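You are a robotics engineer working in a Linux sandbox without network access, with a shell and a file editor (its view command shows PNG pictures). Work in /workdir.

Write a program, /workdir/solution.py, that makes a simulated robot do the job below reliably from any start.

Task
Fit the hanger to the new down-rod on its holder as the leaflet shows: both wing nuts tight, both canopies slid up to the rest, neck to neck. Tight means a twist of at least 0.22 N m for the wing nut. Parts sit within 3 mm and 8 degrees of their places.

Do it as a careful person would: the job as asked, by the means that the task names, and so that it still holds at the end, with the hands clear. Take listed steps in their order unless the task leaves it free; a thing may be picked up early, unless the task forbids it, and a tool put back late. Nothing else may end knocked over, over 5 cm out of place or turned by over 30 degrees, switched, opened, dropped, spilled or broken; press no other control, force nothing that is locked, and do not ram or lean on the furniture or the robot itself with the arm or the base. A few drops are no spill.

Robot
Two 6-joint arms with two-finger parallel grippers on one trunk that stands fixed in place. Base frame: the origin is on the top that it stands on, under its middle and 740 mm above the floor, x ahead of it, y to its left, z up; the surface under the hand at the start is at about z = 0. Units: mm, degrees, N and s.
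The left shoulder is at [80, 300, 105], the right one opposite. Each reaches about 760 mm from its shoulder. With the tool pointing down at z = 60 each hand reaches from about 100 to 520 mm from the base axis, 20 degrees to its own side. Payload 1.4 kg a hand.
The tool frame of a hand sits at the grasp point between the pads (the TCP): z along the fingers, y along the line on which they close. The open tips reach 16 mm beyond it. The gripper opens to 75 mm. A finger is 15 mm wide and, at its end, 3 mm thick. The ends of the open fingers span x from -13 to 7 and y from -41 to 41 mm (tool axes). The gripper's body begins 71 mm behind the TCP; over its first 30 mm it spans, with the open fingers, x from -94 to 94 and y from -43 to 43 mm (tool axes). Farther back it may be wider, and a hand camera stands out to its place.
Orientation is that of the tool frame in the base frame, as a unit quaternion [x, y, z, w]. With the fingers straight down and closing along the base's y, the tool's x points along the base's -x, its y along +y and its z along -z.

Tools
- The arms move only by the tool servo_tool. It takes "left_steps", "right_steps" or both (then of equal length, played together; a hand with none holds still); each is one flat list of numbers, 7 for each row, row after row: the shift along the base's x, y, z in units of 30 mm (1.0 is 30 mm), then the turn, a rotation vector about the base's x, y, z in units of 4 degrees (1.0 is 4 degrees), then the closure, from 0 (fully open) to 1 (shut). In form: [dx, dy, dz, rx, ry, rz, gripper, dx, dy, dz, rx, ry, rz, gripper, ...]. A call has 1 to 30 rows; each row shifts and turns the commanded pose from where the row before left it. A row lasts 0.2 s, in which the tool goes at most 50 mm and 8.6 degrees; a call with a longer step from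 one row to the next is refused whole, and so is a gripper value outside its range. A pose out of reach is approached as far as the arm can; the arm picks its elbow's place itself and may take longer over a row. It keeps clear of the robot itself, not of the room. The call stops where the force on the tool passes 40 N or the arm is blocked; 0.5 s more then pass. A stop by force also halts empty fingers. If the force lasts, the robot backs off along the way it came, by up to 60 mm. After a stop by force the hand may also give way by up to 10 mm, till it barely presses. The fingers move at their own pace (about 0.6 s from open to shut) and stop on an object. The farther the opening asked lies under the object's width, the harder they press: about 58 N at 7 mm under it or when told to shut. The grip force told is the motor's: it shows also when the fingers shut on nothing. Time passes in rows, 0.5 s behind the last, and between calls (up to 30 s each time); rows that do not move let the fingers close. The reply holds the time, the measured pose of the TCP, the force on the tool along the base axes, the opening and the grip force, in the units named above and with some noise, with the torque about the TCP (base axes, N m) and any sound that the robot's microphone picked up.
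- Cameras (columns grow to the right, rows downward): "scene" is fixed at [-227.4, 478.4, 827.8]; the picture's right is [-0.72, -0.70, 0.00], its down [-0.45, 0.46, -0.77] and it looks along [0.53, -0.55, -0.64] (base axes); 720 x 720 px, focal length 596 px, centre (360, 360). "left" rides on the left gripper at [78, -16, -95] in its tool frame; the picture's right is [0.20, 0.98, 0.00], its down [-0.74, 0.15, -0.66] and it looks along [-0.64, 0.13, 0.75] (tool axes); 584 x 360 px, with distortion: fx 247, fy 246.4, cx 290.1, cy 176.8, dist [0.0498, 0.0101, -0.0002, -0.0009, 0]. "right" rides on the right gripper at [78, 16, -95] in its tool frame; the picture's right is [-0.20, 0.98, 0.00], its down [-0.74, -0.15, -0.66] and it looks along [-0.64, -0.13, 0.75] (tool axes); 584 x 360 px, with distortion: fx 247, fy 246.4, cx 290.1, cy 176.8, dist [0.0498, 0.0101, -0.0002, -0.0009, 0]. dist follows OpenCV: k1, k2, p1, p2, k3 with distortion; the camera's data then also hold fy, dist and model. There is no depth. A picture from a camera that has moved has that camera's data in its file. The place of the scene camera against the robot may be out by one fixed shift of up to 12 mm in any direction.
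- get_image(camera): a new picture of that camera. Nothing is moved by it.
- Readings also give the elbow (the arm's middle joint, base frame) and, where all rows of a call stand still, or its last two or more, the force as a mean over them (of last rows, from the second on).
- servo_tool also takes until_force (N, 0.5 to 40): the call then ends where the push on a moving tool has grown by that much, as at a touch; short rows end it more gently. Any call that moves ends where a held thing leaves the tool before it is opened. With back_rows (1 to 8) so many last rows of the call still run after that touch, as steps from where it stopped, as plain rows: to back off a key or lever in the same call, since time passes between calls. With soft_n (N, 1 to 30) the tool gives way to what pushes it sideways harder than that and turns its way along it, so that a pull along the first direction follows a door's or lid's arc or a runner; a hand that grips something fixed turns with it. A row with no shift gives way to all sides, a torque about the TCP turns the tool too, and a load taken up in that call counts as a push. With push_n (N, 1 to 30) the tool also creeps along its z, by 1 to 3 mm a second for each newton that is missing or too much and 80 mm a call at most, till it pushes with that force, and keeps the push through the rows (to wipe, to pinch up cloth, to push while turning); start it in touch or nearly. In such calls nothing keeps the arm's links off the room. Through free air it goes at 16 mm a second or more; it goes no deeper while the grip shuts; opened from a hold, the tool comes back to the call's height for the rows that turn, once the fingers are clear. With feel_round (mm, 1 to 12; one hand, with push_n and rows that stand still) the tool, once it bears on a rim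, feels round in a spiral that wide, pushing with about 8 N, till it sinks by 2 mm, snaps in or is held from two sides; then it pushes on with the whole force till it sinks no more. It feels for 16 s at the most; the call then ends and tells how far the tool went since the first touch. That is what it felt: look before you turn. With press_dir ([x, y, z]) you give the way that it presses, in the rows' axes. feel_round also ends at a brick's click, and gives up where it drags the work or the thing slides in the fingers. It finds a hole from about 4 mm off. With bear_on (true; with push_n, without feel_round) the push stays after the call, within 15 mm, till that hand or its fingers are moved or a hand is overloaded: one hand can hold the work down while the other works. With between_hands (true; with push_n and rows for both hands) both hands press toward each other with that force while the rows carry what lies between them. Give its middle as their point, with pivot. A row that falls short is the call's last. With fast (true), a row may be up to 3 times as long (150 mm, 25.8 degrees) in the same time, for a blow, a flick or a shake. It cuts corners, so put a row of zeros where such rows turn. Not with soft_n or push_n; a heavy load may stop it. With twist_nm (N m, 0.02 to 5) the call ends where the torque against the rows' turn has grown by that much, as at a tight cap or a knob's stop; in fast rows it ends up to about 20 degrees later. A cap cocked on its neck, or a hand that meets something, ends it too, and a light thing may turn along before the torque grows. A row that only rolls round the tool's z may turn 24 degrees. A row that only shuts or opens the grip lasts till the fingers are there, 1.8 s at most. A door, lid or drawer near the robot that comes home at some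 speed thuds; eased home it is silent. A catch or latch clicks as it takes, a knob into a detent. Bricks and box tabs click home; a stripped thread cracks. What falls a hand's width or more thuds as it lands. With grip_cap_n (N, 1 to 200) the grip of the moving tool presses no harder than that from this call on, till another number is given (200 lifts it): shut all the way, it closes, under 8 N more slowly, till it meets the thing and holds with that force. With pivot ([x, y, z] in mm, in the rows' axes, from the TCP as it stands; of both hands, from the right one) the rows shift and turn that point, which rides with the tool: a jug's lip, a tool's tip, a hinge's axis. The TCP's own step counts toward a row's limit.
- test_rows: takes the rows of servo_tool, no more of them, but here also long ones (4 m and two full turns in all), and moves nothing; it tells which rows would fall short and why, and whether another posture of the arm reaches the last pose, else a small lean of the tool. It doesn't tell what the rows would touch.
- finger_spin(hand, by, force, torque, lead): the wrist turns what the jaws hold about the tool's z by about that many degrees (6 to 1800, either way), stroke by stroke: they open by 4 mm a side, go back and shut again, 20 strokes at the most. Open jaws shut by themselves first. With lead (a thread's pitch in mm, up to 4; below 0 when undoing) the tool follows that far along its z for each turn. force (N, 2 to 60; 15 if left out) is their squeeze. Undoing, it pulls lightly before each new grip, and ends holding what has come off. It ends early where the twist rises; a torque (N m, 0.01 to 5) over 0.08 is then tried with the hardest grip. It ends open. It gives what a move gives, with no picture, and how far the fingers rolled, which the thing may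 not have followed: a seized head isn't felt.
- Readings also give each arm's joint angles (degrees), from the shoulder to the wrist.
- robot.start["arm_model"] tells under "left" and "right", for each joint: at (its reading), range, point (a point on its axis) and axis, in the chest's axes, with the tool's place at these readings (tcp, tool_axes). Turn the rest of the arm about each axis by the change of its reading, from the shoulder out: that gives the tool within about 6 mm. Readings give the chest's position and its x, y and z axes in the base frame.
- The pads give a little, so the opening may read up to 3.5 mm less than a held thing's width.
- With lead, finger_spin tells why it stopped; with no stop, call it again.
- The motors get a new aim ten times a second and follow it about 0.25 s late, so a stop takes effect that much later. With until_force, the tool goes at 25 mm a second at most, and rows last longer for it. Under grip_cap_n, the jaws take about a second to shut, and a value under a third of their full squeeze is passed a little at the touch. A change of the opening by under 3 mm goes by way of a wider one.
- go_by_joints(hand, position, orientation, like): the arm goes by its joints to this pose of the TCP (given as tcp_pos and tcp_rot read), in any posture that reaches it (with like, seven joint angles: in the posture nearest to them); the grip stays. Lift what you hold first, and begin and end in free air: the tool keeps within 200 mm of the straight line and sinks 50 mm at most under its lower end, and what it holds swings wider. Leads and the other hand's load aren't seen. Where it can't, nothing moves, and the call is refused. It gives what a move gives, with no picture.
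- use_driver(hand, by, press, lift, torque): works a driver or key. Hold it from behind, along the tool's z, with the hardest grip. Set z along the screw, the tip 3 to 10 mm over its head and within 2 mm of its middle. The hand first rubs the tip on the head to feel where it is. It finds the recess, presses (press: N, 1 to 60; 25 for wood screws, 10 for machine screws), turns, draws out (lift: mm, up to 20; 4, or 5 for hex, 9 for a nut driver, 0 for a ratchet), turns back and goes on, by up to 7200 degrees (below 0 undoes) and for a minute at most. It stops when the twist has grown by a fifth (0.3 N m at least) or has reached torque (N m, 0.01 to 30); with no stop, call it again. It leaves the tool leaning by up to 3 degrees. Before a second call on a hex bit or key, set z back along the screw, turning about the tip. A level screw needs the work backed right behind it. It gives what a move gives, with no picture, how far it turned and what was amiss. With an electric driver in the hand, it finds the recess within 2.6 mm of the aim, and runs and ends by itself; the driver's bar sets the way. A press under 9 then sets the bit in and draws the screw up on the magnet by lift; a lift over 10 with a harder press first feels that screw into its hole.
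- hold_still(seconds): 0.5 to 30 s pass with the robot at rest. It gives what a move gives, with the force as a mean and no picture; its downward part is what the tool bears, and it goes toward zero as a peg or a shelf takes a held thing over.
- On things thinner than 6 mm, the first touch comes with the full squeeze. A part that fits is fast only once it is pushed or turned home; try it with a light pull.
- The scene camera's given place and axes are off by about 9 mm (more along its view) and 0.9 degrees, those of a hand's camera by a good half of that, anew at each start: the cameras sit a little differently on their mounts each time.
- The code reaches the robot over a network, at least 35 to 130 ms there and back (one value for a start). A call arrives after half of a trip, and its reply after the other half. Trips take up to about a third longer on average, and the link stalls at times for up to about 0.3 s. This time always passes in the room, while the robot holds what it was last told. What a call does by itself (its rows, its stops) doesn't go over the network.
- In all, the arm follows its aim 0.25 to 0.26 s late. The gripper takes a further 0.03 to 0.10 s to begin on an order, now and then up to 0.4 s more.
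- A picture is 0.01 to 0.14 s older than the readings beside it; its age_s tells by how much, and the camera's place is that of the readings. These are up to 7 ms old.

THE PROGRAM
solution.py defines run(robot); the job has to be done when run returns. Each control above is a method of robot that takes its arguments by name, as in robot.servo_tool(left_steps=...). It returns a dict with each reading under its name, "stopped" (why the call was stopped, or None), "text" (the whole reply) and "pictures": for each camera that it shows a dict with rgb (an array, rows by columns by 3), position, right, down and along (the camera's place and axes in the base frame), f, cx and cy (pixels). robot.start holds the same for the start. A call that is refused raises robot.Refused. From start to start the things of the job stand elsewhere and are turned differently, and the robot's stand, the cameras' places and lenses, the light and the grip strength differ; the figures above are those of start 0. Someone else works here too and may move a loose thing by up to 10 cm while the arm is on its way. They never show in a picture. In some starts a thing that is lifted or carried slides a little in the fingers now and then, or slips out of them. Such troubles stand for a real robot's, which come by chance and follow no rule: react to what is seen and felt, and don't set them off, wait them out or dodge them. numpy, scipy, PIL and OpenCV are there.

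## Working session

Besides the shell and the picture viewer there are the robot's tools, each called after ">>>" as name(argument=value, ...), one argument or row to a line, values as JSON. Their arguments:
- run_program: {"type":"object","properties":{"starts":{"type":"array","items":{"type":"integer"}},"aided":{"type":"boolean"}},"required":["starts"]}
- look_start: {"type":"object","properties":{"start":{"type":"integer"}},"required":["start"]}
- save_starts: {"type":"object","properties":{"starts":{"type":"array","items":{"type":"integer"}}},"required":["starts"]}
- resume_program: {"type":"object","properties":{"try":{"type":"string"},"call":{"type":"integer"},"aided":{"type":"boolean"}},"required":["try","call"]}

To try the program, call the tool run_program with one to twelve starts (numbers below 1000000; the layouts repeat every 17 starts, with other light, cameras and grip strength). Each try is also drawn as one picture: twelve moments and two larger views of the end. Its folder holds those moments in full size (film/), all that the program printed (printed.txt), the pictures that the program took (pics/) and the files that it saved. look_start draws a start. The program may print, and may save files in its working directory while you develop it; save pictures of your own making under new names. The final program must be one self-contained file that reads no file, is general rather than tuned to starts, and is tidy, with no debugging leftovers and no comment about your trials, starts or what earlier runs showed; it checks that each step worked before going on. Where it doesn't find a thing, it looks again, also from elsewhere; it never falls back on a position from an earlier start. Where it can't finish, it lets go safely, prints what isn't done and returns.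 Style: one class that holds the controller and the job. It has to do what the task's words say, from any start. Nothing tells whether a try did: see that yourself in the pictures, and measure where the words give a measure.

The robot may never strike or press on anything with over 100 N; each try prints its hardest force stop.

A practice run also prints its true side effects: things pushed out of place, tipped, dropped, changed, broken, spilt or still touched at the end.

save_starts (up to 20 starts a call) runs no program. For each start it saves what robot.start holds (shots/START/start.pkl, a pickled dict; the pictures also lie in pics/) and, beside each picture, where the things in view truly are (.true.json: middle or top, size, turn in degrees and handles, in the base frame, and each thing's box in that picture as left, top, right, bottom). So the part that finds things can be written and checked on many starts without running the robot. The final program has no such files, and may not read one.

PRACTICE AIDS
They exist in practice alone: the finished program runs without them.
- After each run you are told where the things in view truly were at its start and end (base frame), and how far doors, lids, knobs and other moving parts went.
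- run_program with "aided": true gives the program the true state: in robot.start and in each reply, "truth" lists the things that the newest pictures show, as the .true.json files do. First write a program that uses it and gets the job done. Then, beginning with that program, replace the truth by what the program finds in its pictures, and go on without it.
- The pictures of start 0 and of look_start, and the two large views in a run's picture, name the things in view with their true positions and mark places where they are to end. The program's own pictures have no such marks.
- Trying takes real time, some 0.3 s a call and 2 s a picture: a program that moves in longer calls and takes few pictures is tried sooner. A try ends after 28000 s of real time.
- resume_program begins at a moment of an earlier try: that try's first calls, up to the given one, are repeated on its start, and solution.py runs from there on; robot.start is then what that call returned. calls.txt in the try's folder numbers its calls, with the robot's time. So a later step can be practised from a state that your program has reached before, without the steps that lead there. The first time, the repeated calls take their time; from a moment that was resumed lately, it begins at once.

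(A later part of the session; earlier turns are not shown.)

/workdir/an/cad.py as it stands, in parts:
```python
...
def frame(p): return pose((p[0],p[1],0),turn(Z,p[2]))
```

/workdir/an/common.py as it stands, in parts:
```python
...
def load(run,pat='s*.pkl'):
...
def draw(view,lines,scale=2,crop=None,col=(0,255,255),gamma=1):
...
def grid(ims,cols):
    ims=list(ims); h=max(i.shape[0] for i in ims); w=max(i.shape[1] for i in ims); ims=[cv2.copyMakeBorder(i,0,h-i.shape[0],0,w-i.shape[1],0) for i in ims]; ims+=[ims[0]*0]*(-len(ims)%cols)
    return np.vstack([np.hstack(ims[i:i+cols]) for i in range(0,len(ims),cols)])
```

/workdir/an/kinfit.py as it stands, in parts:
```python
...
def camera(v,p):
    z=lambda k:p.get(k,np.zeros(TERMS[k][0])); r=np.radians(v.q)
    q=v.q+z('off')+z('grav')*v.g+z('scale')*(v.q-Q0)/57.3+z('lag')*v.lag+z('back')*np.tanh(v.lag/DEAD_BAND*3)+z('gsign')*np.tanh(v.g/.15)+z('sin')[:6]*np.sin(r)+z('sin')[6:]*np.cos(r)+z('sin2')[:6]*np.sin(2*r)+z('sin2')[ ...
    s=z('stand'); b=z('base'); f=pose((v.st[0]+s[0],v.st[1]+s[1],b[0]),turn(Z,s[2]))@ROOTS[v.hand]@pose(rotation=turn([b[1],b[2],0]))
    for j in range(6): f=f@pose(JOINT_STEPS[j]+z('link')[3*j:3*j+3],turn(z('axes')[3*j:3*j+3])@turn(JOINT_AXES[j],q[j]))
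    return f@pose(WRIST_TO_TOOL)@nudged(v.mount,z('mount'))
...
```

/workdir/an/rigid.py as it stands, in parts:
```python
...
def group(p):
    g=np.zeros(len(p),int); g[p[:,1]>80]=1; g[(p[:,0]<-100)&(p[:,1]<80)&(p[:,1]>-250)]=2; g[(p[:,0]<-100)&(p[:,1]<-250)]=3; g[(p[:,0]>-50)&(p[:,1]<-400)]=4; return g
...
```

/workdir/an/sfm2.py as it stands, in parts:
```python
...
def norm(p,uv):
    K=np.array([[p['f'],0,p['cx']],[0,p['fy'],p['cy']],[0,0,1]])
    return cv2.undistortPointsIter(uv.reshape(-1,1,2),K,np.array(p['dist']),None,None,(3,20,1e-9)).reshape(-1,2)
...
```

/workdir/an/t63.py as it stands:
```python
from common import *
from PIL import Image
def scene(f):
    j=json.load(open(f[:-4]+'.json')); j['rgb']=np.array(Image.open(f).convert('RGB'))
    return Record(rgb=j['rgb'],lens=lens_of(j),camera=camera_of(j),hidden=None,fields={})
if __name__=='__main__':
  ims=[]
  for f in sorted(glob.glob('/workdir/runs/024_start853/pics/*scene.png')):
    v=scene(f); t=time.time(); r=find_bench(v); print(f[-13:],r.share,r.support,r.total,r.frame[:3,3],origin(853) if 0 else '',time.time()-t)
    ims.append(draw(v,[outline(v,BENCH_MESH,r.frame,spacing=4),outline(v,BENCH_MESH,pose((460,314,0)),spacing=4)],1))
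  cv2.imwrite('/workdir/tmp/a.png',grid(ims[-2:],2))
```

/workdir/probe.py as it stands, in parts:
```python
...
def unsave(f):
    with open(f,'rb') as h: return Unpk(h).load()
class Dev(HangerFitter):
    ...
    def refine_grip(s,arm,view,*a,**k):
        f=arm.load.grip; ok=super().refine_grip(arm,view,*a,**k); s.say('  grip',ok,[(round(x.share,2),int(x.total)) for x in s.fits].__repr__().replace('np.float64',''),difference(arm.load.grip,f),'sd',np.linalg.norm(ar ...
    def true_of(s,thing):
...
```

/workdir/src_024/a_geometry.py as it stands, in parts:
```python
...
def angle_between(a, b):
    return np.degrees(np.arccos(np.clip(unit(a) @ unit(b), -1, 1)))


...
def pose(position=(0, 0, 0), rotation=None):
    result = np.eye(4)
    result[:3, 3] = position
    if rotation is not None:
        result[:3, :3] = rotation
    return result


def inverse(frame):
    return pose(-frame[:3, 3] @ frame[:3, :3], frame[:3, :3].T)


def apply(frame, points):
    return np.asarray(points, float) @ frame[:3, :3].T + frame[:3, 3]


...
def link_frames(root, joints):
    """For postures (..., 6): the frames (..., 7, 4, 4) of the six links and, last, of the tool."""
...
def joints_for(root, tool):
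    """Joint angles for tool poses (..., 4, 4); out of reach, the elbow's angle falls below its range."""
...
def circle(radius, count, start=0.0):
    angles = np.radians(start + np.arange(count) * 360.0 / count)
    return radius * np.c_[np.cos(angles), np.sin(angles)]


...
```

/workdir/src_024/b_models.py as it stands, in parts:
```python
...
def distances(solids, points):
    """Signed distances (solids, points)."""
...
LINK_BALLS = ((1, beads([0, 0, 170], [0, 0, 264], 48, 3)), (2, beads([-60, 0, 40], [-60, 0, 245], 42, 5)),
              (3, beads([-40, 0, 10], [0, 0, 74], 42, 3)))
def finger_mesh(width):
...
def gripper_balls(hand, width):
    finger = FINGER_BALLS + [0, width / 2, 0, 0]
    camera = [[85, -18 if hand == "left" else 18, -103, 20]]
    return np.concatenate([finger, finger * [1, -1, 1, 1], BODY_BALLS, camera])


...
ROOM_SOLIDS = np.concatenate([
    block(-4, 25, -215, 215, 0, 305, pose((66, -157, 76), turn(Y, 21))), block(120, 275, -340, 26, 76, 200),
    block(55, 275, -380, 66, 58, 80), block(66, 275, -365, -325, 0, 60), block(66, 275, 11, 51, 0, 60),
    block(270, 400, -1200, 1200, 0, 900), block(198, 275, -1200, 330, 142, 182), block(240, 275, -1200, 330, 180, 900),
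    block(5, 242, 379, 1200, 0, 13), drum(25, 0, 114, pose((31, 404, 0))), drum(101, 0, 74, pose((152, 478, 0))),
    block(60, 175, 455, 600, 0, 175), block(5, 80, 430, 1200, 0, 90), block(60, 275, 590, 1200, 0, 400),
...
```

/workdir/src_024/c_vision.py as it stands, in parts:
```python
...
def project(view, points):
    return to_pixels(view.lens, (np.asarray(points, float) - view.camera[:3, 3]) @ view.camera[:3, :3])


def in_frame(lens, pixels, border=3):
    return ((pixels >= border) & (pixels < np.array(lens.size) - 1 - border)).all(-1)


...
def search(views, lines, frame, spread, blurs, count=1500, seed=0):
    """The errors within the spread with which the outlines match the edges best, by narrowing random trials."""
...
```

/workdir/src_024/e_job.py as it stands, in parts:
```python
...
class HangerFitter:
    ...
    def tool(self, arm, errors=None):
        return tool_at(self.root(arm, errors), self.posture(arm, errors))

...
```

```bash
cd /workdir; f(){ awk -v a=$2 -v b=$3 '{n=substr($1,2)+0} n>=a && n<=b' runs/024_start$1/log.txt | grep -v "look \|refine bolt T\|seated\|CHECKP" | sed 's/sd \[[^]]*\]//; s/np.float64//g; s/  */ /g' | cut -c1-135 | head -${4:-14}; echo; }; f 852 362 385 6; f 854 352 380 7; f 863 300 345 12; f 865 398 425 8; f 852 664 760 14; f 859 232 255 6
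```

```text
#362 t716 c145 grip True [((0.91), 168)] [ 0. -0.02 -0.01 -0.01 -0.04 0.02] T(0 -32 63) E(0.3 -0.1 0.7)
#362 t716 c145 home 14.5 14.29 0.19
#365 t720 c146 refine strap True 0.93 192 [ 0.12 0.27 0.29 0.07 0.18 -0.01] [ 0.36 -32.09 63.65] T(0 -32 63) E(0.4 -0.1 0.6)
#365 t720 c147 PLAN washer right 1.45 11.2 False 24.0 [0. 0. 1.] [ 0. 0. 66.3] 0
#367 t727 c148 refine washer False 0.08 88 [ 2.34 -0.51 0.09 -0.02 -0.08 -0.1 ] [-157.29 -45.21 0.81] T(-127 134 13) E(-30.3 -179.2 -12
#367 t727 c148 TROUBLE Missing washer

#353 t635 c122 refine washer True 1.0 94 [-0.13 0.18 -0.09 0.01 -0.01 -0.32] [-150.93 180.39 8.77] T(-151 180 9) E(0.1 0.4 -0.2)
#355 t637 c122 refine washer True 1.0 84 [-0.04 0.23 -0.02 0.02 -0.01 -0.24] [-150.96 180.48 8.73] T(-151 180 9) E(0.0 0.5 -0.3)
#359 t644 c122 TROUBLE Missing washer
#370 t660 c127 found washer [-155.22 184.23 8.79] 1.0 False
#370 t660 c128 PLAN washer left 1.62 11.2 False 24.0 [0. 0. 1.] [ 0. -64. 66.3] 0
#372 t666 c128 refine washer True 1.0 87 [ 0.02 0.12 -0.03 0.03 -0. -0.09] [-155.2 184.35 8.77] T(-155 184 9) E(-0.2 0.3 -0.2)
#374 t669 c128 refine washer True 0.99 75 [-0. 0.22 0.02 0.03 -0. -0.2 ] [-155.23 184.47 8.76] T(-155 184 9) E(-0.2 0.5 -0.2)

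#301 t565 c126 refine washer True 1.0 92 [-0.29 0.07 -0.22 -0.02 -0.04 0.01] [-39.95 117.88 8.69] T(-40 118 9) E(0.0 -0.1 -0.3)
#303 t568 c126 refine washer True 0.95 77 [-0.06 0.02 -0.11 0.01 -0.01 -0.02] [-40.01 117.82 8.61] T(-40 118 9) E(-0.0 -0.2 -0.4)
#307 t574 c126 TROUBLE Missing washer
#318 t592 c133 found washer [-44.38 127.74 8.85] 1.0 False
#318 t592 c135 PLAN washer left 0.95 11.2 False 24.0 [0. 0. 1.] [ 0. 0. 66.3] 0
#321 t605 c135 refine washer True 0.98 92 [-0.17 0.01 -0.1 0.01 0.02 -0.04] [-44.55 127.75 8.77] T(-45 128 9) E(0.5 -0.3 -0.2)
#323 t607 c136 refine washer True 0.9 79 [ 0.01 -0.01 0.07 -0.02 0. -0.25] [-44.6 127.73 8.82] T(-45 128 9) E(0.4 -0.3 -0.2)
#327 t613 c136 TROUBLE Missing washer
#336 t630 c141 found washer [-43.14 60. 0.82] 0.99 False
#336 t630 c142 PLAN washer left 0.96 11.2 False 24.0 [0. 0. 1.] [ 0. 0. 66.3] 0
#338 t636 c143 refine washer True 0.91 92 [ 0.25 -0.61 -0.07 0.01 0.04 0.11] [-104.26 179.55 8.73] T(-105 179 9) E(0.7 0.5 -0.3)
#340 t639 c143 refine washer True 0.82 78 [ 0.12 -0.01 0.11 -0.03 -0.04 -0.21] [-104.25 179.56 8.81] T(-105 179 9) E(0.8 0.6 -0.2)

#398 t770 c152 refine washer True 0.83 18 [-0.24 0.28 0.03 -0.02 -0.01 -0. ] [ 0.08 -0.06 66.31] T(1 0 66) E(-0.9 -0.1 0.3)
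#398 t770 c152 refine bolt False 0.72 6 [-0.03 0.03 0. -0.04 -0.04 -0. ] [ 0.21 -0.22 55.74] T(0 0 56) E(0.2 -0.2 -0.3)
#398 t770 c152 refine bolt False 0.54 8 [-0. 0.08 -0. -0.11 0.01 -0. ] [ -0.03 -64.4 55.57] T(0 -64 56) E(-0.0 -0.4 -0.4)
#400 t775 c153 washer rim 0.5 51.52
#400 t775 c154 PLAN washer right 0.95 11.2 False 24.0 [0. 0. 1.] [ 0. -64. 66.3] 0
#402 t780 c154 refine washer True 0.9 96 [-0.24 -0.29 0.2 0.05 0.03 -0.01] [-46.74 124.33 8.94] T(-47 124 9) E(0.3 0.3 -0.1)
#404 t783 c155 refine washer True 0.86 77 [-0.1 -0.06 0.23 0.05 0.05 -0.11] [-46.73 124.23 9.12] T(-47 124 9) E(0.3 0.2 0.1)
#407 t789 c155 TROUBLE Missing washer

#665 t1362 c323 grip True [((0.87), 131)] [-0.02 0.01 0.08 0.07 -0.59 0.28] T(-259 63 28) E(0.1 0.4 0.9)
#669 t1368 c323 refine wing nut False 0.3 94 [-3.22 -4.59 1.38 2.47 -0.75 1.53] [-260.01 59.93 7.44] T(-263 53 6) E(3.0 6.9 1.4)
#669 t1368 c323 TROUBLE Missing wing nut
#684 t1400 c329 found wing nut [-263.4 53. 6.49] 0.88 False
#684 t1400 c385 PLAN wing nut right 8.81 0.0 True 38.6 [0. 0. 1.] [-300. 0. 12.95] 0
#686 t1436 c386 refine wing nut True 0.84 105 [ 0.36 1.06 0.33 -0.05 0.02 0.17] [-263.06 54.02 6.73] T(-263 53 6) E(-0.1 1.0 0.7)
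#688 t1438 c386 refine wing nut True 0.77 129 [ 0.06 -0.07 0.14 0.01 -0.06 -0.24] [-263.05 53.89 6.79] T(-263 53 6) E(-0.1 0.9 0.8)
#693 t1446 c387 grip True [((0.77), 141)] [-2.46 0.12 0.51 -0.68 -0.23 -1.28] T(-267 30 38) E(0.1 -0.0 0.6)
#695 t1452 c387 grip True [((0.85), 143)] [-0.09 -0.05 0.1 -0.05 0.83 -0. ] T(-299 -3 27) E(0.2 0.9 1.5)
#699 t1458 c388 refine wing nut True 0.93 68 [ 5.97 -6.84 -0.11 0.8 0.75 -4.14] [-292.7 -7.42 8.63] T(-292 -7 9) E(-0.7 -0.4 -0.4)
#699 t1458 c388 PLAN wing nut right 2.8 9.2 False 38.6 [0. 0. 1.] [ 0. 0. 76.] 120
#701 t1466 c389 refine wing nut True 0.89 107 [-0.62 0.62 1.43 -0.09 0.63 0.02] [-292.85 -7.31 9.64] T(-292 -7 9) E(-0.9 -0.3 0.6)
#703 t1469 c389 refine wing nut True 0.85 126 [0.02 0.36 0.43 0.02 0.13 0.05] [-292.84 -7.27 9.82] T(-292 -7 9) E(-0.8 -0.3 0.8)
#708 t1475 c390 grip True [((0.85), 125)] [-0.71 0.09 -0.27 -0.15 -0.12 0.33] T(-293 -7 34) E(0.4 -0.3 1.4)

#232 t423 c86 grip True [((0.67), 106)] [ 0.11 -0.01 -0.18 -0.13 -0.06 0.06] T(1 -198 53) E(-0.5 -1.6 0.9)
#232 t423 c86 home 33.5 32.28 0.54
#235 t427 c86 refine rod True 0.87 79 [ 0.47 0.06 -0.01 0.05 -0.06 -0.09] [ 0.42 -199.14 52.49] T(0 -198 53) E(0.4 -1.1 -0.5)
#235 t427 c86 refine bolt False 0.0 0 [0. 0. 0. 0. 0. 0.] [-0.27 0.06 55.5 ] T(0 0 56) E(-0.3 0.1 -0.5)
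#235 t427 c87 PLAN reel left 0.56 33.5 False 40.0 [0. 0. 1.] [ 0. 0. 52.] 0
#237 t432 c88 refine reel False 0.0 158 [-0.15 0.13 -0. -0. -0.02 -0.02] [ -66.41 -162.86 8.61] T(-83 -107 9) E(16.6 -55.9 -0.4)
```

```bash
cd /workdir/an; cat > t68.py <<'E'
from show import *
import ast
def calls(run):
    out={}
    for blk in open(f'/workdir/runs/{run}/texts.txt').read().split('\n#'):
        out[int(blk.lstrip('#').split()[0])]=blk
    return out
def g(blk,h,k): return np.array(ast.literal_eval(re.search(f'{h}_{k}: (.*)',blk).group(1)))
def reading(blk,h): return pose(g(blk,h,'tcp_pos'),Rotation.from_quat(g(blk,h,'tcp_rot')).as_matrix())
if __name__=='__main__':
 for d in sorted(glob.glob('/workdir/runs/02[34]_*')):
    run=d.split('/')[-1]; C=calls(run)
    for l in open(d+'/log.txt'):
        m=re.match(r'#(\d+) .* PLAN washer (\w+) \S+ 11.2',l)
        if not m: continue
        n,h=int(m.group(1)),m.group(2)
        sh=next((k for k in range(n+1,n+14) if k in C and 'grip_cap' in C[k].split('\n')[0]),None)
        if sh is None or sh-3 in C or not os.path.exists(d+f'/v{sh-3:04d}.pk'): continue
        v=unsave(d+f'/v{sh-3:04d}.pk'); w=min((t for t in v.things if t.kind is WASHER),key=lambda t:np.linalg.norm(t.frame[:3,3]-v.tool[:3,3]))
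        fix=v.tool@inverse(reading(C[sh-4],h)); s=''
        for k in (sh-1,sh):
            T=fix@reading(C[k],h); P=apply(T,finger_mesh(33).quads.reshape(-1,3)); loc=finger_mesh(33).quads.reshape(-1,3)
            s+=' z[%.1f %.1f]'%tuple(P[loc[:,1]*sg>0,2].min()-w.frame[2,3]+.8 for sg in (-1,1))+' fz%.0f'%g(C[k],h,'contact_force')[2]
        wd=g(C[sh+1 if 'grip_cap' in C.get(sh+1,'').split('\n')[0] else sh],h,'gripper_width')
        T=fix@reading(C[sh-1],h); print(run[-3:],sh,h[0],'tilt%.0f'%angle_between(T[:3,2],-Z),s,'at',apply(inverse(T),w.frame[:3,3]).round(1),'z%.0f'%w.frame[2,3],wd,'FAIL' if wd<17 else '')
E
python t68.py
```

```text
680 332 l tilt30  z[2.2 1.9] fz3 z[3.9 3.7] fz0 at [-9.3  1.  14.8] z9 0.0 FAIL
680 350 l tilt31  z[2.4 2.5] fz5 z[2.9 2.8] fz2 at [-9.8 -0.2 14.8] z9 0.0 FAIL
680 370 l tilt30  z[2.1 2.0] fz5 z[2.5 2.4] fz3 at [-8.8  0.3 15. ] z9 21.3 
680 402 r tilt22  z[1.0 1.1] fz7 z[1.2 1.3] fz4 at [ 3.3 -1.9 17. ] z9 21.3 
682 383 r tilt31  z[3.4 3.6] fz7 z[3.4 3.3] fz1 at [-9.2 -1.6 16.4] z9 21.6 
682 421 r tilt8  z[-2.2 -0.2] fz6 z[-2.4 -0.9] fz0 at [ 0.3  0.9 14.7] z13 21.5 
683 348 l tilt23  z[2.4 2.5] fz8 z[3.1 2.8] fz3 at [-9.3 -1.2 15.8] z9 21.5 
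683 372 l tilt15  z[1.7 1.8] fz10 z[2.1 1.8] fz6 at [-8.8 -0.1 15.9] z8 21.5 
684 309 l tilt23  z[2.7 2.7] fz6 z[2.8 3.0] fz4 at [-8.2 -0.6 16.6] z9 21.7 
684 334 l tilt15  z[2.4 2.4] fz10 z[2.5 2.6] fz5 at [-8.1  0.6 16.7] z9 21.6 
687 288 r tilt23  z[2.8 2.8] fz4 z[2.5 2.6] fz-0 at [-8.2  0.2 16.7] z9 21.5 
687 312 r tilt22  z[2.8 2.8] fz7 z[2.8 2.7] fz4 at [-8.8 -0.4 16.4] z9 23.0 
688 306 l tilt22  z[2.2 2.3] fz7 z[2.4 2.5] fz3 at [-8.3 -0.7 16.1] z9 21.4 
688 331 l tilt22  z[2.6 2.4] fz9 z[2.7 2.6] fz3 at [-8.6  1.6 16.1] z9 21.9 
688 352 l tilt23  z[2.7 2.8] fz7 z[2.9 2.8] fz4 at [-8.9  0.7 16.3] z9 21.3 
689 293 l tilt23  z[2.1 2.2] fz8 z[2.0 2.0] fz2 at [-7.   0.6 16.5] z9 21.7 
689 318 l tilt23  z[2.6 2.5] fz6 z[2.5 2.7] fz5 at [-9.   1.3 16. ] z9 21.7 
690 367 r tilt23  z[-0.8 -0.9] fz1 z[-1.0 -1.1] fz2 at [-7.1 -0.4 13.2] z17 23.7 
690 393 r tilt23  z[2.3 2.2] fz9 z[2.7 2.5] fz4 at [-7.5  0.5 16.4] z9 21.4 
691 339 l tilt23  z[1.9 2.0] fz8 z[2.1 2.4] fz4 at [-9.6 -0.8 15.2] z8 0.1 FAIL
691 358 l tilt22  z[2.0 2.1] fz10 z[2.0 2.2] fz3 at [-7.8  0.3 16.1] z8 21.4 
691 384 l tilt30  z[3.5 3.5] fz5 z[3.5 3.6] fz3 at [-8.7 -0.7 16.7] z9 21.6 
694 560 l tilt22  z[1.9 2.1] fz5 z[2.0 2.2] fz3 at [-9.4  0.2 15.3] z9 21.7 
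694 589 l tilt23  z[2.2 1.9] fz7 z[2.1 2.0] fz5 at [-8.5  0.7 15.7] z9 21.6 
696 294 l tilt23  z[1.8 1.8] fz7 z[2.1 2.2] fz3 at [-8.5 -1.2 15.4] z9 21.5 
696 319 l tilt23  z[2.4 2.3] fz9 z[2.6 2.6] fz2 at [-9.1 -0.2 15.8] z9 21.8 
851 376 l tilt8  z[1.4 1.4] fz6 z[1.1 1.2] fz4 at [-6.3  1.7 16.4] z9 21.8 
851 400 l tilt8  z[2.0 2.0] fz12 z[1.9 1.8] fz8 at [-7.9 -0.7 16.8] z9 21.9 
852 423 r tilt30  z[4.1 4.2] fz2 z[5.7 5.3] fz0 at [-9.6  0.6 17. ] z9 21.6 
852 448 r tilt8  z[1.1 2.8] fz2 z[-0.9 0.7] fz1 at [ 3.1  1.  17.6] z13 21.7 
854 334 l tilt15  z[2.3 2.1] fz11 z[2.2 2.2] fz5 at [-8.6  1.2 16.4] z9 21.4 
854 358 l tilt15  z[2.1 2.0] fz10 z[2.0 2.0] fz4 at [-7.5  0.4 16.6] z9 0.0 FAIL
854 377 l tilt15  z[2.0 2.0] fz10 z[1.5 1.7] fz8 at [-9.2 -0.3 16. ] z9 21.8 
855 363 l tilt15  z[1.6 1.5] fz6 z[1.6 1.6] fz4 at [-8.3 -0.2 15.8] z9 21.5 
855 388 l tilt15  z[1.0 0.9] fz9 z[1.2 1.0] fz5 at [-7.2  1.2 15.5] z9 21.7 
859 310 l tilt8  z[1.5 1.4] fz8 z[1.4 1.4] fz4 at [-7.4 -1.4 16.3] z9 21.7 
859 335 l tilt7  z[1.9 1.7] fz7 z[1.7 1.8] fz9 at [-7.2  1.2 16.7] z9 21.3 
862 324 l tilt15  z[2.5 2.5] fz9 z[2.9 2.8] fz4 at [-8.   0.4 16.9] z9 21.7 
862 348 l tilt30  z[3.2 3.2] fz6 z[3.4 3.5] fz4 at [-8.1  1.1 16.7] z9 21.5 
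863 306 l tilt16  z[2.4 2.2] fz8 z[2.3 2.1] fz7 at [-8.6  0.4 16.4] z9 0.0 FAIL
863 326 l tilt15  z[1.7 1.6] fz8 z[2.9 2.8] fz1 at [-7.9  0.1 16. ] z9 0.0 FAIL
863 343 l tilt15  z[2.4 2.5] fz10 z[2.6 2.6] fz6 at [-8.4  0.  16.7] z9 21.4 
863 367 l tilt15  z[1.9 2.0] fz6 z[2.2 2.1] fz5 at [-8.2 -0.6 16.2] z1 21.7 
864 312 l tilt15  z[2.0 1.9] fz8 z[1.8 2.1] fz6 at [-8.1  0.1 16.2] z9 18.9 
864 334 l tilt15  z[1.9 1.7] fz4 z[1.6 1.6] fz4 at [-7.7  0.3 16.2] z9 21.6 
864 359 l tilt15  z[1.3 1.5] fz6 z[1.5 1.5] fz4 at [-8.9 -0.3 15.5] z9 21.6 
865 383 r tilt15  z[2.1 2.4] fz6 z[2.3 2.2] fz1 at [-7.8 -1.8 16.6] z9 21.6 
865 407 r tilt15  z[1.8 2.0] fz8 z[1.8 1.8] fz2 at [-8.7 -1.2 16. ] z9 0.0 FAIL
865 432 r tilt15  z[2.1 2.0] fz8 z[1.9 1.9] fz7 at [-8.6  0.4 16.2] z9 21.9 
```

```bash
cd /workdir; python - <<'E'
import json,glob
for f in glob.glob('runs/02[2-4]*/truth.json'):
    T=json.load(open(f)); I=[i for i,t in enumerate(T) if 'leaflet' in t['name']]
    if len(I)>1:
        print(f,[(T[i]['centre'],T[i]['yaw']) for i in I],len(T))
        i=I[1]; print([(t['name'][-6:],t['centre']) for t in T[i-4:i+3]])
E
grep -n "^def find_holes" src/*.py; grep -n "ROOM_SOLIDS =" -B3 -A6 src/b_models.py | cut -c1-150
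```

```text
runs/022_start526/truth.json [([608.0, 51.0, 214.0], -91.0), ([609.0, 51.0, 214.0], -91.0)] 277
[('ng nut', [461.0, 150.0, 90.0]), ('ng nut', [461.0, 153.0, 82.0]), ('ng nut', [465.0, 156.0, 50.0]), ('k plug', [399.0, 717.0, 7.0]), ('eaflet', [609.0, 51.0, 214.0]), ('r bolt', [390.0, 155.0, 12.0]), ('r bolt', [364.0, 215.0, 19.0])]
runs/023_start689/truth.json [([606.0, 150.0, 214.0], -90.0), ([606.0, 151.0, 214.0], -90.0)] 239
[('canopy', [461.0, 49.0, 52.0]), ('canopy', [461.0, 56.0, 52.0]), ('canopy', [461.0, 65.0, 52.0]), ('canopy', [461.0, 67.0, 52.0]), ('eaflet', [606.0, 151.0, 214.0]), ('canopy', [576.0, -190.0, 26.0]), ('canopy', [573.0, -188.0, 28.0])]
runs/024_start859/truth.json [([606.0, 150.0, 214.0], -90.0), ([606.0, 165.0, 214.0], -90.0)] 255
[('canopy', [459.0, 64.0, 53.0]), ('canopy', [459.0, 67.0, 53.0]), ('canopy', [459.0, 67.0, 54.0]), ('canopy', [459.0, 67.0, 52.0]), ('eaflet', [606.0, 165.0, 214.0]), ('canopy', [576.0, -190.0, 26.0]), ('canopy', [573.0, -193.0, 26.0])]
runs/022_start519/truth.json [([606.0, 150.0, 214.0], -90.0), ([608.0, 164.0, 214.0], -89.0), ([608.0, 165.0, 214.0], -89.0)] 272
[('canopy', [461.0, 48.0, 52.0]), ('canopy', [461.0, 57.0, 52.0]), ('canopy', [461.0, 64.0, 53.0]), ('canopy', [461.0, 67.0, 52.0]), ('eaflet', [608.0, 164.0, 214.0]), ('eaflet', [608.0, 165.0, 214.0]), ('canopy', [578.0, -188.0, 26.0])]
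src/c_w_finding.py:217:def find_holes(views, frame, around):
150-
151-BENCH_MESH, WOODEN_SOLIDS = bench_models()
152-# The leaflet on its stand, the wall with its window, and the test board with its lamp, motor and leads.
153:ROOM_SOLIDS = np.concatenate([
154-    block(-4, 25, -215, 215, 0, 305, pose((66, -157, 76), turn(Y, 21))), block(120, 275, -340, 26, 76, 200),
155-    block(55, 275, -380, 66, 58, 80), block(66, 275, -365, -325, 0, 60), block(66, 275, 11, 51, 0, 60),
156-    block(270, 400, -1200, 1200, 0, 900), block(198, 275, -1200, 330, 142, 182), block(240, 275, -1200, 330, 180, 900),
157-    block(5, 242, 379, 1200, 0, 13), drum(25, 0, 114, pose((31, 404, 0))), drum(101, 0, 74, pose((152, 478, 0))),
158-    block(60, 175, 455, 600, 0, 175), block(5, 80, 430, 1200, 0, 90), block(60, 275, 590, 1200, 0, 400),
159-    block(-255, -35, 320, 1200, 0, 14)])
```

```bash
cd /workdir; awk '/CHECKPOINT the first canopy/{p=1} p' runs/024_start859/log.txt | grep -v "look \|refine rod" | sed 's/sd \[[^]]*\]//; s/np.float64//g; s/  */ /g' | cut -c1-130 | head -36 | tail -30; grep -n "^def gripper_balls" -A26 src/b_models.py | cut -d- -f2-;  grep -n "^def clearance" -A22 src/d_planning.py | cut -d- -f2-; ls runs/024_start859/film
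```

```text
#706 t1323 c171 refine canopy True 0.74 162 [-0.08 0.74 0.27 1.32 -0.96 -0.81] [-280.06 -359.32 26.17] T(-280 -358 26) E(-0.1 -1.3
#706 t1323 c171 CHECKPOINT the first canopy rss 317
#706 t1323 c171 PLAN canopy left 1.7 95.9 False 27.0 [0. 0. 1.] [ 0. -246.6 52.5] 0
#709 t1335 c172 refine canopy True 0.85 327 [-0.68 0.87 -0.12 -0.14 0.17 -0.24] [-280.5 -358.88 26.13] T(-280 -358 26) E(-0.5 -0.9
#711 t1338 c172 refine canopy True 0.85 445 [-0.19 0.39 0.01 0.08 0.01 -0.14] [-280.56 -358.73 26.15] T(-280 -358 26) E(-0.6 -0.7 
#716 t1344 c173 grip True [((0.86), 531)] [ 0.55 -0.29 -0.24 -0.34 -0.11 -1.26] T(-280 -358 50) E(-1.3 0.5 1.8)
#718 t1351 c174 grip True [((0.73), 533)] [ 0.05 -0.07 -0.18 0.03 -0.11 0.13] T(2 -385 52) E(-1.1 -0.8 0.8)
#720 t1355 c175 grip True [((0.67), 538)] [ 0.09 0.06 -0.08 -0.02 0. -0.07] T(-1 -348 53) E(-0.3 0.8 0.2)
#721 t1357 c175 push 2.5 depth 0.68 off 0.49 [-0.01 0. -0.49]
#722 t1359 c175 push 5.5 depth 4.84 off 1.04 [-0.2 0. -1.02]
#723 t1359 c178 grip True [((0.65), 538)] [ 0.02 -0. -0.02 0.01 -0. 0.05] T(0 -338 53) E(2.5 0.1 0.6)
#723 t1359 c178 try 0 depth 4.64 off 3.19
#724 t1364 c178 down 13.5 13.37 1.92
#725 t1365 c178 down 21.5 21.16 1.98
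#726 t1367 c178 down 29.5 29.02 1.66
#727 t1369 c178 down 37.5 37.54 1.61
#728 t1370 c178 down 45.5 44.99 1.57
#729 t1372 c178 down 53.5 53.19 1.64
#730 t1374 c178 down 61.5 59.83 1.98
#731 t1375 c178 down 69.5 67.22 2.39
#732 t1377 c178 down 77.5 76.77 1.69
#733 t1379 c178 down 85.5 84.18 1.61
#734 t1381 c178 down 93.5 92.0 1.25
#735 t1382 c178 down 96.9 94.56 1.7
#736 t1382 c179 grip True [((0.65), 530)] [-0.14 0.12 0.04 0.02 -0.14 0.1 ] T(-1 -247 53) E(-0.5 0.4 0.7)
#736 t1382 c179 home 95.9 95.9 1.95
#740 t1388 c179 refine canopy True 0.73 306 [-0.62 0.07 0.8 -2.77 -0.06 0.52] [ -0.67 -246.53 52.04] T(-1 -247 52) E(0.3 0.5 0.0)
#740 t1388 c179 CHECKPOINT the first canopy rss 317
#740 t1388 c179 CHECKPOINT the second canopy rss 317
#740 t1388 c181 PLAN canopy right 7.08 0.0 True 3.0 [0. 0. 1.] [-280. -360. 28.22] 0
103:def gripper_balls(hand, width):
    finger = FINGER_BALLS + [0, width / 2, 0, 0]
    camera = [[85, -18 if hand == "left" else 18, -103, 20]]
    return np.concatenate([finger, finger * [1, -1, 1, 1], BODY_BALLS, camera])


# --------------------------------------------------------------------------
# The bench, in a frame on the table under the holder's outer pocket
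# --------------------------------------------------------------------------

PITCH = 64.0
HOLDER_TOP = 40.0
POCKET_DEPTH = 5.5
REST_END = -221.0


def plate_with_hole(x, y0, y1, low, high, hole, floor, material):
    """A block of half width x with an upright hole down to the floor; the hole's outline starts towards +x."""
    middle, count = hole.mean(0), len(hole)
    corners = np.array([[x, middle[1]], [x, y1], [-x, y1], [-x, middle[1]], [-x, y0], [x, y0], [x, middle[1]]])
    marks = np.round(np.array([0, 0.14, 0.36, 0.5, 0.64, 0.86, 1]) * count)
    rim = np.stack([np.interp(np.arange(count), marks, column) for column in corners.T], 1)
    rings = [ring(hole, low), ring(rim, low), ring(rim, high), ring(hole, high), ring(hole, floor)]
    return loft(rings + [ring(rim, low) if floor == low else ring(hole * 0 + middle, floor)], material)


def bench_models():
26:def clearance(root, joints, balls, solids, spare=0.0):
    """The least gap of the arm and the tool's balls to the solids and the table; all but the fingertips keep spare."""
    frames = link_frames(root, np.atleast_2d(joints))
    low = balls[:, 2] > -30
    arm = np.concatenate([carried(frames[:, link], link_balls) for link, link_balls in LINK_BALLS], 1)
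    groups = [(carried(frames[:, 6], balls[part]), balls[part, 3]) for part in (low, ~low)]
    groups.append((arm, np.concatenate([link_balls[:, 3] for _, link_balls in LINK_BALLS])))
    gaps = [np.minimum(gaps_to(solids, points, radii), (points[..., 2] - radii).min(1))
            for points, radii in groups]
    upper_arm = np.linalg.inv(frames[:, 1]) @ frames[:, 6]
    own = gaps_to(UPPER_ARM, carried(upper_arm, balls[~low]), balls[~low, 3])
    return np.minimum(gaps[0], np.min([*gaps[1:], own], 0) - spare)


def arm_solids(frames):
    return np.concatenate([moved(UPPER_ARM, frames[1]), block(-100, 35, -50, 50, -40, 285, frames[2]),
                           block(-80, 45, -60, 60, -40, 110, frames[3]),
                           block(-100, 105, -65, 65, -200, TIP, frames[6])])


def through(postures, step=2.5):
    """Postures in small steps along straight lines in joint space."""
    path = [np.array(postures[:1])]
00_0s.png
01_32s.png
02_95s.png
03_144s.png
04_234s.png
05_367s.png
06_513s.png
07_786s.png
08_929s.png
09_1090s.png
10_1351s.png
11_1528s.png
```

```bash
cd /workdir; grep -n "^BODY_BALLS" -B2 -A10 src/b_models.py | cut -d- -f2- | cut -c1-140; grep -n "^LINK_BALLS" -A12 src/*.py | cut -d- -f3- | cut -c1-140; cd an; cat > t69.py <<'E'
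from t68 import *
for run,ns in (('024_start859',(718,720,723,736,740)),):
  for n in ns:
    v=unsave(f'/workdir/runs/{run}/v{n:04d}.pk'); F=v.links[v.hand]; T=v.tool; print(n,T[:3,3].round(),'x',T[:3,0].round(2),'y',T[:3,1].round(2),'z',T[:3,2].round(2))
    B=gripper_balls(v.hand,v.width); P=apply(T,B[:,:3]); d=distances(ROOM_SOLIDS[:3],P)-B[:,3]; i=np.unravel_index(d.argmin(),d.shape); print('   hand',d.min().round(1),i[0],B[i[1]],P[i[1]].round())
    for link,B in LINK_BALLS:
        P=apply(F[link],B[:,:3]); d=distances(ROOM_SOLIDS[:3],P)-B[:,3]; i=np.unravel_index(d.argmin(),d.shape); print('   link',link,d.min().round(1),B[i[1]].round(),P[i[1]].round())
C=calls('024_start859')
for k in range(719,740):
    if k in C: print(k,g(C[k],'left','tcp_pos'),g(C[k],'left','contact_force'),g(C[k],'left','torque'))
E
python t69.py
```

```text
# The finger as it touches things: the pad's back corner stands out.
PAD = np.minimum(FINGER, [np.inf, np.inf, -10, np.inf, np.inf])
61:BODY_BALLS = np.concatenate([
    beads([-84, -36, -78], [-4, -36, -78], 16, 4), beads([-84, 36, -78], [-4, 36, -78], 16, 4),
    beads([-84, 0, -78], [-4, 0, -78], 16, 4), beads([-44, 0, -105], [-44, 0, -175], 36, 3),
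    [[-80, 0, -105, 22]], beads([0, 0, -135], [55, 0, -115], 15, 3)])
LINK_BALLS = ((1, beads([0, 0, 170], [0, 0, 264], 48, 3)), (2, beads([-60, 0, 40], [-60, 0, 245], 42, 5)),
              (3, beads([-40, 0, 10], [0, 0, 74], 42, 3)))


def finger_mesh(width):
    fingers = []
    for side in (-1, 1):
60, 0, 245], 42, 5)),
              (3, beads([-40, 0, 10], [0, 0, 74], 42, 3)))


def finger_mesh(width):
    fingers = []
    for side in (-1, 1):
        rings = []
        for z, front, back, inner, outer in FINGER:
            low, high = sorted((side * (width / 2 + inner), side * (width / 2 + outer)))
            rings.append(ring([[back, low], [front, low], [front, high], [back, high]], z))
        fingers.append(loft(rings + [rings[-1] * 0 + rings[-1].mean(0)], HAND))
    return joined(*fingers)
718 [  -4. -402.   61.] x [ 0.14  0.97 -0.21] y [ 0.86 -0.02  0.5 ] z [ 0.48 -0.25 -0.84]
   hand 42.3 2 [ 5.1 16.2 16.   0. ] [  19. -401.   55.]
   link 1 338.2 [  0.   0. 264.  48.] [-267. -174.  297.]
   link 2 192.1 [-60.   0. 245.  42.] [-113. -373.  273.]
   link 3 149.5 [ 0.  0. 74. 42.] [ -90. -402.  209.]
720 [  -6. -363.   62.] x [ 0.14  0.97 -0.21] y [ 0.86 -0.02  0.5 ] z [ 0.48 -0.26 -0.84]
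   hand 38.7 2 [ 5.1 16.2 16.   0. ] [  16. -363.   55.]
   link 1 355.3 [  0.   0. 170.  48.] [-314. -104.  244.]
   link 2 196.8 [-60.   0. 245.  42.] [-118. -335.  273.]
   link 3 150.3 [ 0.  0. 74. 42.] [ -93. -363.  210.]
723 [  -2. -354.   62.] x [ 0.15  0.96 -0.22] y [ 0.87 -0.02  0.5 ] z [ 0.47 -0.27 -0.84]
   hand 35.1 2 [ 5.1 16.2 16.   0. ] [  20. -354.   55.]
   link 1 355.1 [  0.   0. 170.  48.] [-312. -100.  247.]
   link 2 193.3 [-60.   0. 245.  42.] [-114. -324.  274.]
   link 3 146.2 [ 0.  0. 74. 42.] [ -88. -352.  211.]
736 [  -6. -262.   62.] x [ 0.14  0.96 -0.23] y [ 0.86 -0.    0.51] z [ 0.49 -0.26 -0.83]
   hand 38.9 2 [ 5.1 16.2 16.   0. ] [  16. -262.   56.]
   link 1 381.4 [  0.   0. 170.  48.] [-332.  -63.  266.]
   link 2 203.3 [-60.   0. 245.  42.] [-126. -236.  272.]
   link 3 151.6 [ 0.  0. 74. 42.] [ -94. -261.  210.]
740 [ -27. -252.   95.] x [ 0.14  0.96 -0.22] y [ 0.86 -0.01  0.51] z [ 0.49 -0.26 -0.83]
   hand 55.3 2 [ 5.1  21.95 16.    0.  ] [   1. -252.   92.]
   link 1 396.6 [  0.   0. 170.  48.] [-347.  -52.  271.]
   link 2 233.0 [-60.   0. 245.  42.] [-145. -225.  306.]
   link 3 181.7 [ 0.  0. 74. 42.] [-114. -251.  243.]
719 [451.1 -57.6  71.5] [ 4.7 -7.2  0.6] [0.05 0.05 0.07]
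721 [452.1 -52.   71.2] [ 4.5 -6.4  0.1] [0.07 0.05 0.09]
722 [452.4 -47.8  71.6] [ 4.  -5.8  0.4] [-0.1   0.01 -0.01]
724 [450.7 -39.   71.7] [ 4.6 -6.   0.5] [-0.01  0.09  0.02]
725 [451.3 -31.1  71.2] [ 3.9 -5.4  0.2] [0.02 0.05 0.09]
726 [451.2 -23.1  70.9] [ 5.  -6.3  1.7] [0.05 0.05 0.05]
727 [451.1 -14.4  71. ] [ 5.3 -6.1 -0.5] [0.08 0.05 0.05]
728 [451.4  -6.8  70.7] [ 4.4 -5.7 -0.3] [0.02 0.   0.06]
729 [451.7   1.6  70.6] [ 4.6 -5.1  0.1] [0.06 0.06 0.05]
730 [452.4   8.4  70.3] [ 1.  -1.5 -1.1] [ 0.01 -0.01  0.06]
731 [452.9  16.   70.4] [ 4.1 -4.1 -1. ] [ 0.01 -0.03  0.04]
732 [452.2  25.7  70.3] [ 4.1 -5.1  0.6] [0.04 0.02 0.03]
733 [452.   33.3  70.4] [ 3.8 -4.9  0. ] [0.06 0.06 0.04]
734 [451.9  41.3  70. ] [ 3.9 -3.5 -1.2] [0.02 0.   0.06]
735 [451.4  44.   70.7] [-1.5  1.8 -4.8] [-0.08 -0.09  0.03]
737 [451.3  43.1  71.4] [-2.   2.2 -4. ] [-0.08 -0.03 -0.02]
738 [451.2  43.2  71.5] [ 2.7 -2.4 -0.7] [ 0.03  0.06 -0.02]
739 [430.1  53.2 104. ] [ 3.6 -1.3 -1.2] [-0.05 -0.07 -0.07]
```

```bash
cd /workdir/an; grep -A14 "PLAN canopy right 7.08" ../runs/024_start859/log.txt | cut -c1-130 | grep -v "refine\|grip"; sed -i "s/(718,720,723,736,740)/(744,746,751)/; s/range(719,740)/range(741,752)/; s/'left'/'right'/g" t69.py; ls ../runs/024_start859/v07[45]*; python t69.py;  python - <<'E'
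import json
print([t for t in json.load(open('/workdir/runs/024_start859/truth.json')) if 'leaflet' in t['name']][0])
E
```

```text
#740 t1388 c181 PLAN canopy right 7.08 0.0 True 3.0 [0. 0. 1.] [-280.   -360.     28.22] 0
#743 t1402 c182 look r 1 0.78 295 2.68
#745 t1405 c182 look r 1 0.76 423 2.12
#750 t1415 c183 look r 1 0.8 309 2.59
#752 t1422 c185 look r 1 0.88 303 0.95
#756 t1428 c185 look r 1 0.87 302 0.86
#756 t1428 c186 CHECKPOINT the second canopy rss 317
#756 t1428 c186 PLAN canopy right 1.58 76.8 False 3.0 [0. 0. 1.] [   0.  -298.6   52.5] 0
#758 t1434 c187 look r 1 0.95 69 2.86
../runs/024_start859/v0740.pk
../runs/024_start859/v0743.pk
../runs/024_start859/v0745.pk
../runs/024_start859/v0750.pk
../runs/024_start859/v0752.pk
../runs/024_start859/v0756.pk
../runs/024_start859/v0758.pk
{'name': 'hanger leaflet', 'centre': [606.0, 150.0, 214.0], 'size': [420.0, 165.0, 279.0], 'yaw': -90.0, 'tilt': 0, 'foot_top_z': [74.0, 353.0]}Traceback (most recent call last):
  File "/workdir/an/t69.py", line 4, in <module>
    v=unsave(f'/workdir/runs/{run}/v{n:04d}.pk'); F=v.links[v.hand]; T=v.tool; print(n,T[:3,3].round(),'x',T[:3,0].round(2),'y',T[:3,1].round(2),'z',T[:3,2].round(2))
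  File "/workdir/probe.py", line 42, in unsave
    with open(f,'rb') as h: return Unpk(h).load()
         ~~~~^^^^^^^^
FileNotFoundError: [Errno 2] No such file or directory: '/workdir/runs/024_start859/v0744.pk'
```

```bash
cd /workdir/an; sed -i "s/(744,746,751)/(743,745,750)/" t69.py; python t69.py; python show.py 024_start859 743 745 full s=640; cp ../tmp/a.png ../tmp/b.png; grep -n "^def free_paths" -A32 ../src/d_planning.py | cut -d- -f2-
```

```text
743 [ 119. -501.   96.] x [-0.86 -0.32 -0.4 ] y [-0.07  0.85 -0.53] z [ 0.51 -0.42 -0.75]
   hand 26.8 0 [ -44.    0. -140.   36.] [  86. -428.  219.]
   link 1 287.1 [  0.   0. 264.  48.] [-183. -524.  271.]
   link 2 69.4 [-60.   0. 245.  42.] [  46. -427.  307.]
   link 3 23.5 [ 0.  0. 74. 42.] [  72. -416.  238.]
745 [ 126. -509.   79.] x [-0.86 -0.34 -0.38] y [-0.09  0.83 -0.54] z [ 0.5  -0.43 -0.75]
   hand 26.1 0 [ -44.    0. -175.   36.] [  76. -419.  227.]
   link 1 283.0 [  0.   0. 264.  48.] [-179. -527.  266.]
   link 2 60.9 [-60.   0. 245.  42.] [  54. -433.  288.]
   link 3 19.0 [ 0.  0. 74. 42.] [  80. -423.  220.]
750 [ 120. -504.   98.] x [-0.83 -0.36 -0.43] y [-0.08  0.84 -0.54] z [ 0.56 -0.41 -0.72]
   hand 25.9 0 [-84.  36. -78.  16.] [ 143. -412.  171.]
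   link 1 308.8 [  0.   0. 264.  48.] [-199. -530.  289.]
   link 2 81.7 [-60.   0. 245.  42.] [  33. -432.  303.]
   link 3 31.8 [ 0.  0. 74. 42.] [  63. -420.  237.]
741 [ 138.8 -515.6  226.7] [ 0.3 -0.4  0.2] [-0.06 -0.01  0.01]
742 [ 579.5 -181.    98.4] [-5.4 -4.4 -0.1] [ 0.06 -0.01  0.04]
744 [ 587.1 -192.8   80.9] [-10.1  -4.3  -1.2] [ 0.01  0.02 -0.09]
746 [ 592.4 -202.7   70.6] [8.4 3.8 0.6] [-0.03  0.05 -0.04]
747 [ 595.5 -203.6   69.1] [-2.1 -0.4 -1.2] [-0.07 -0.03 -0.08]
748 [ 596.  -203.3   69.6] [-4.4 -1.2 -0.6] [-0.05 -0.04 -0.06]
749 [ 579.4 -184.2  101.8] [11.4  3.8  0.2] [ 0.   -0.01  0.01]
751 [186.7 -19.6  92.4] [-1.1 -1.6 -1.3] [ 0.    0.02 -0.06]
63:def free_paths(root, start, goal, balls, solids, wanted, offsets):
    """Paths in joint space that keep the wanted gap, or near their ends the gap that these have; the plainest first.

    The joints' limits lie off their nominal places by the offsets.
    """
    ends = np.minimum(clearance(root, [start, goal], balls, solids) - 1, wanted)
    chance, exits = np.random.default_rng(0), []
    for attempt in range(200):
        if attempt == 7:
            exits = [way_out(root, joints, balls, solids) for joints in (start, goal)]
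        first, last = exits or (start, goal)
        if attempt < 14:
            lift = np.array([0, -4.0 * (attempt % 7), 0, 0, 0, 0])
            vias = [first + lift, last + lift]
        else:
            spread = np.array([8, 14, 14, 16, 10, 15]) * (0.5 + attempt / 130)
            vias = [first + share * (last - first) + chance.normal([0, -20, 8, 0, 0, 0], spread)
                    for share in np.sort(chance.uniform(-0.2, 1.2, 2)).clip(0, 1)]
            if attempt % 2:
                first, last = [start, goal] + chance.normal([0, -4, 1, 0, 0, 0], [1.5, 2, 2, 2, 0, 0], (2, 6))
        vias = np.clip([first, *vias, last], JOINT_LOW + offsets + 2, JOINT_HIGH + offsets - 2)
        path = through([start, *vias, goal] if attempt else [start, goal])
        places = tool_at(root, path)[:, :3, 3]
        need = np.minimum(ends[:, None] + 0.2 * np.linalg.norm(places - places[[0, -1], None], axis=2), wanted).min(0)
        need -= np.abs(need) * 0.6 * min(1, attempt // 20 / 5)
        if all((clearance(root, path[k::4], balls, solids) >= need[k::4]).all() for k in (2, 0, 1, 3) if k < len(path)):
            yield path


def between(start, end, count):
    """Poses along the straight line from start, which is left out, to end."""
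    step = difference(end, start)
    return np.array([nudged(start, step * (k + 1) / count) for k in range(count)])
```

View /workdir/tmp/b.png

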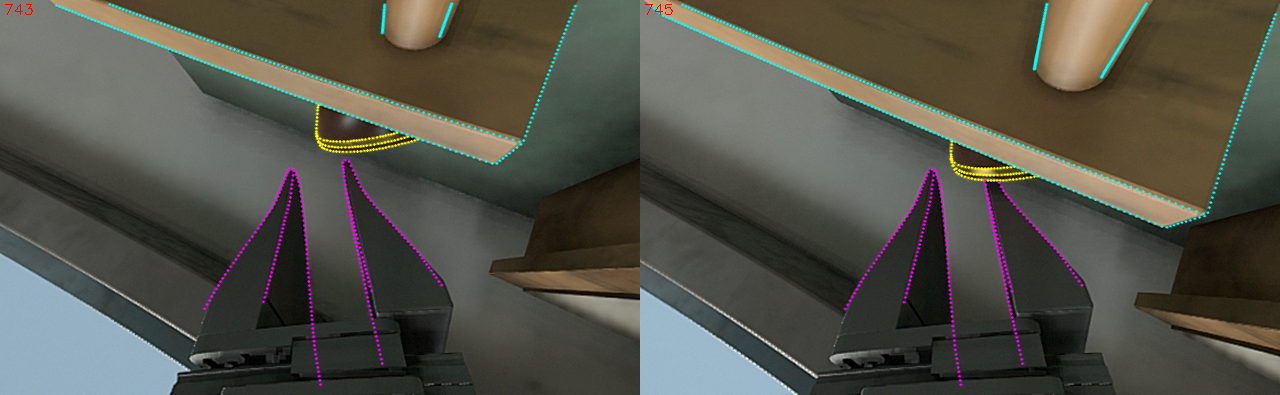

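```bash
cd /workdir/an; cat > t70.py <<'E'
from t63 import *
ims=[]
for f,q in [(a,None) for a in sys.argv[1:]]:
    run,pic=f.split(':'); f=glob.glob(f'/workdir/runs/*_start{run}/pics/{pic}_scene.png')[0]; v=scene(f)
    for h in HANDS:
        if pic=='000': T=pose([399,296 if h=='left' else -296,130],Rotation.from_quat([0,1,0,0]).as_matrix()); q=joints_for(ROOTS[h],T); w=75
        else: q=PARKED*[1 if h=='left' else -1,1,1,1,1,1]; w=0
        F=link_frames(ROOTS[h],q); G=gripper_balls(h,w)
        B=np.concatenate([np.c_[apply(F[l],b[:,:3]),b[:,3]] for l,b in LINK_BALLS]+[np.c_[apply(F[6],G[:,:3]),G[:,3]]])
        c=apply(F[4],[0,0,-20.]); px=project(v,c); d=(c-v.camera[:3,3])@v.camera[:3,2]
        if d>800 or not in_frame(v.lens,px,60): continue
        s=int(230*v.lens.focal[0]/d); S=420; k=S/(2*s)
        im=draw(v,[],k,(px[0]-s,px[1]-s,px[0]+s,px[1]+s),gamma=.6); m=np.zeros(im.shape[:2],np.uint8)
        for b in B:
            p=(project(v,b[:3])-px+s)*k; cv2.circle(m,tuple(int(x) for x in p),int(b[3]*v.lens.focal[0]/((b[:3]-v.camera[:3,3])@v.camera[:3,2])*k)+1,1,-1)
        cv2.drawContours(im,cv2.findContours(m,cv2.RETR_LIST,cv2.CHAIN_APPROX_NONE)[0],-1,(0,255,255),1); ims.append(im)
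cv2.imwrite('/workdir/tmp/a.png',grid(ims[:9],3))
E
ls ../runs/02[234]*/pics/0[1-2]*scene.png; python t70.py 853:019 853:000 855:000 851:000 852:000 854:000 859:000 862:000 863:000 864:000
```

```text
../runs/022_start515/pics/018_scene.png
../runs/022_start516/pics/019_scene.png
../runs/023_start686/pics/018_scene.png
../runs/023_start694/pics/019_scene.png
../runs/024_start853/pics/019_scene.png
../runs/024_start862/pics/018_scene.png
```

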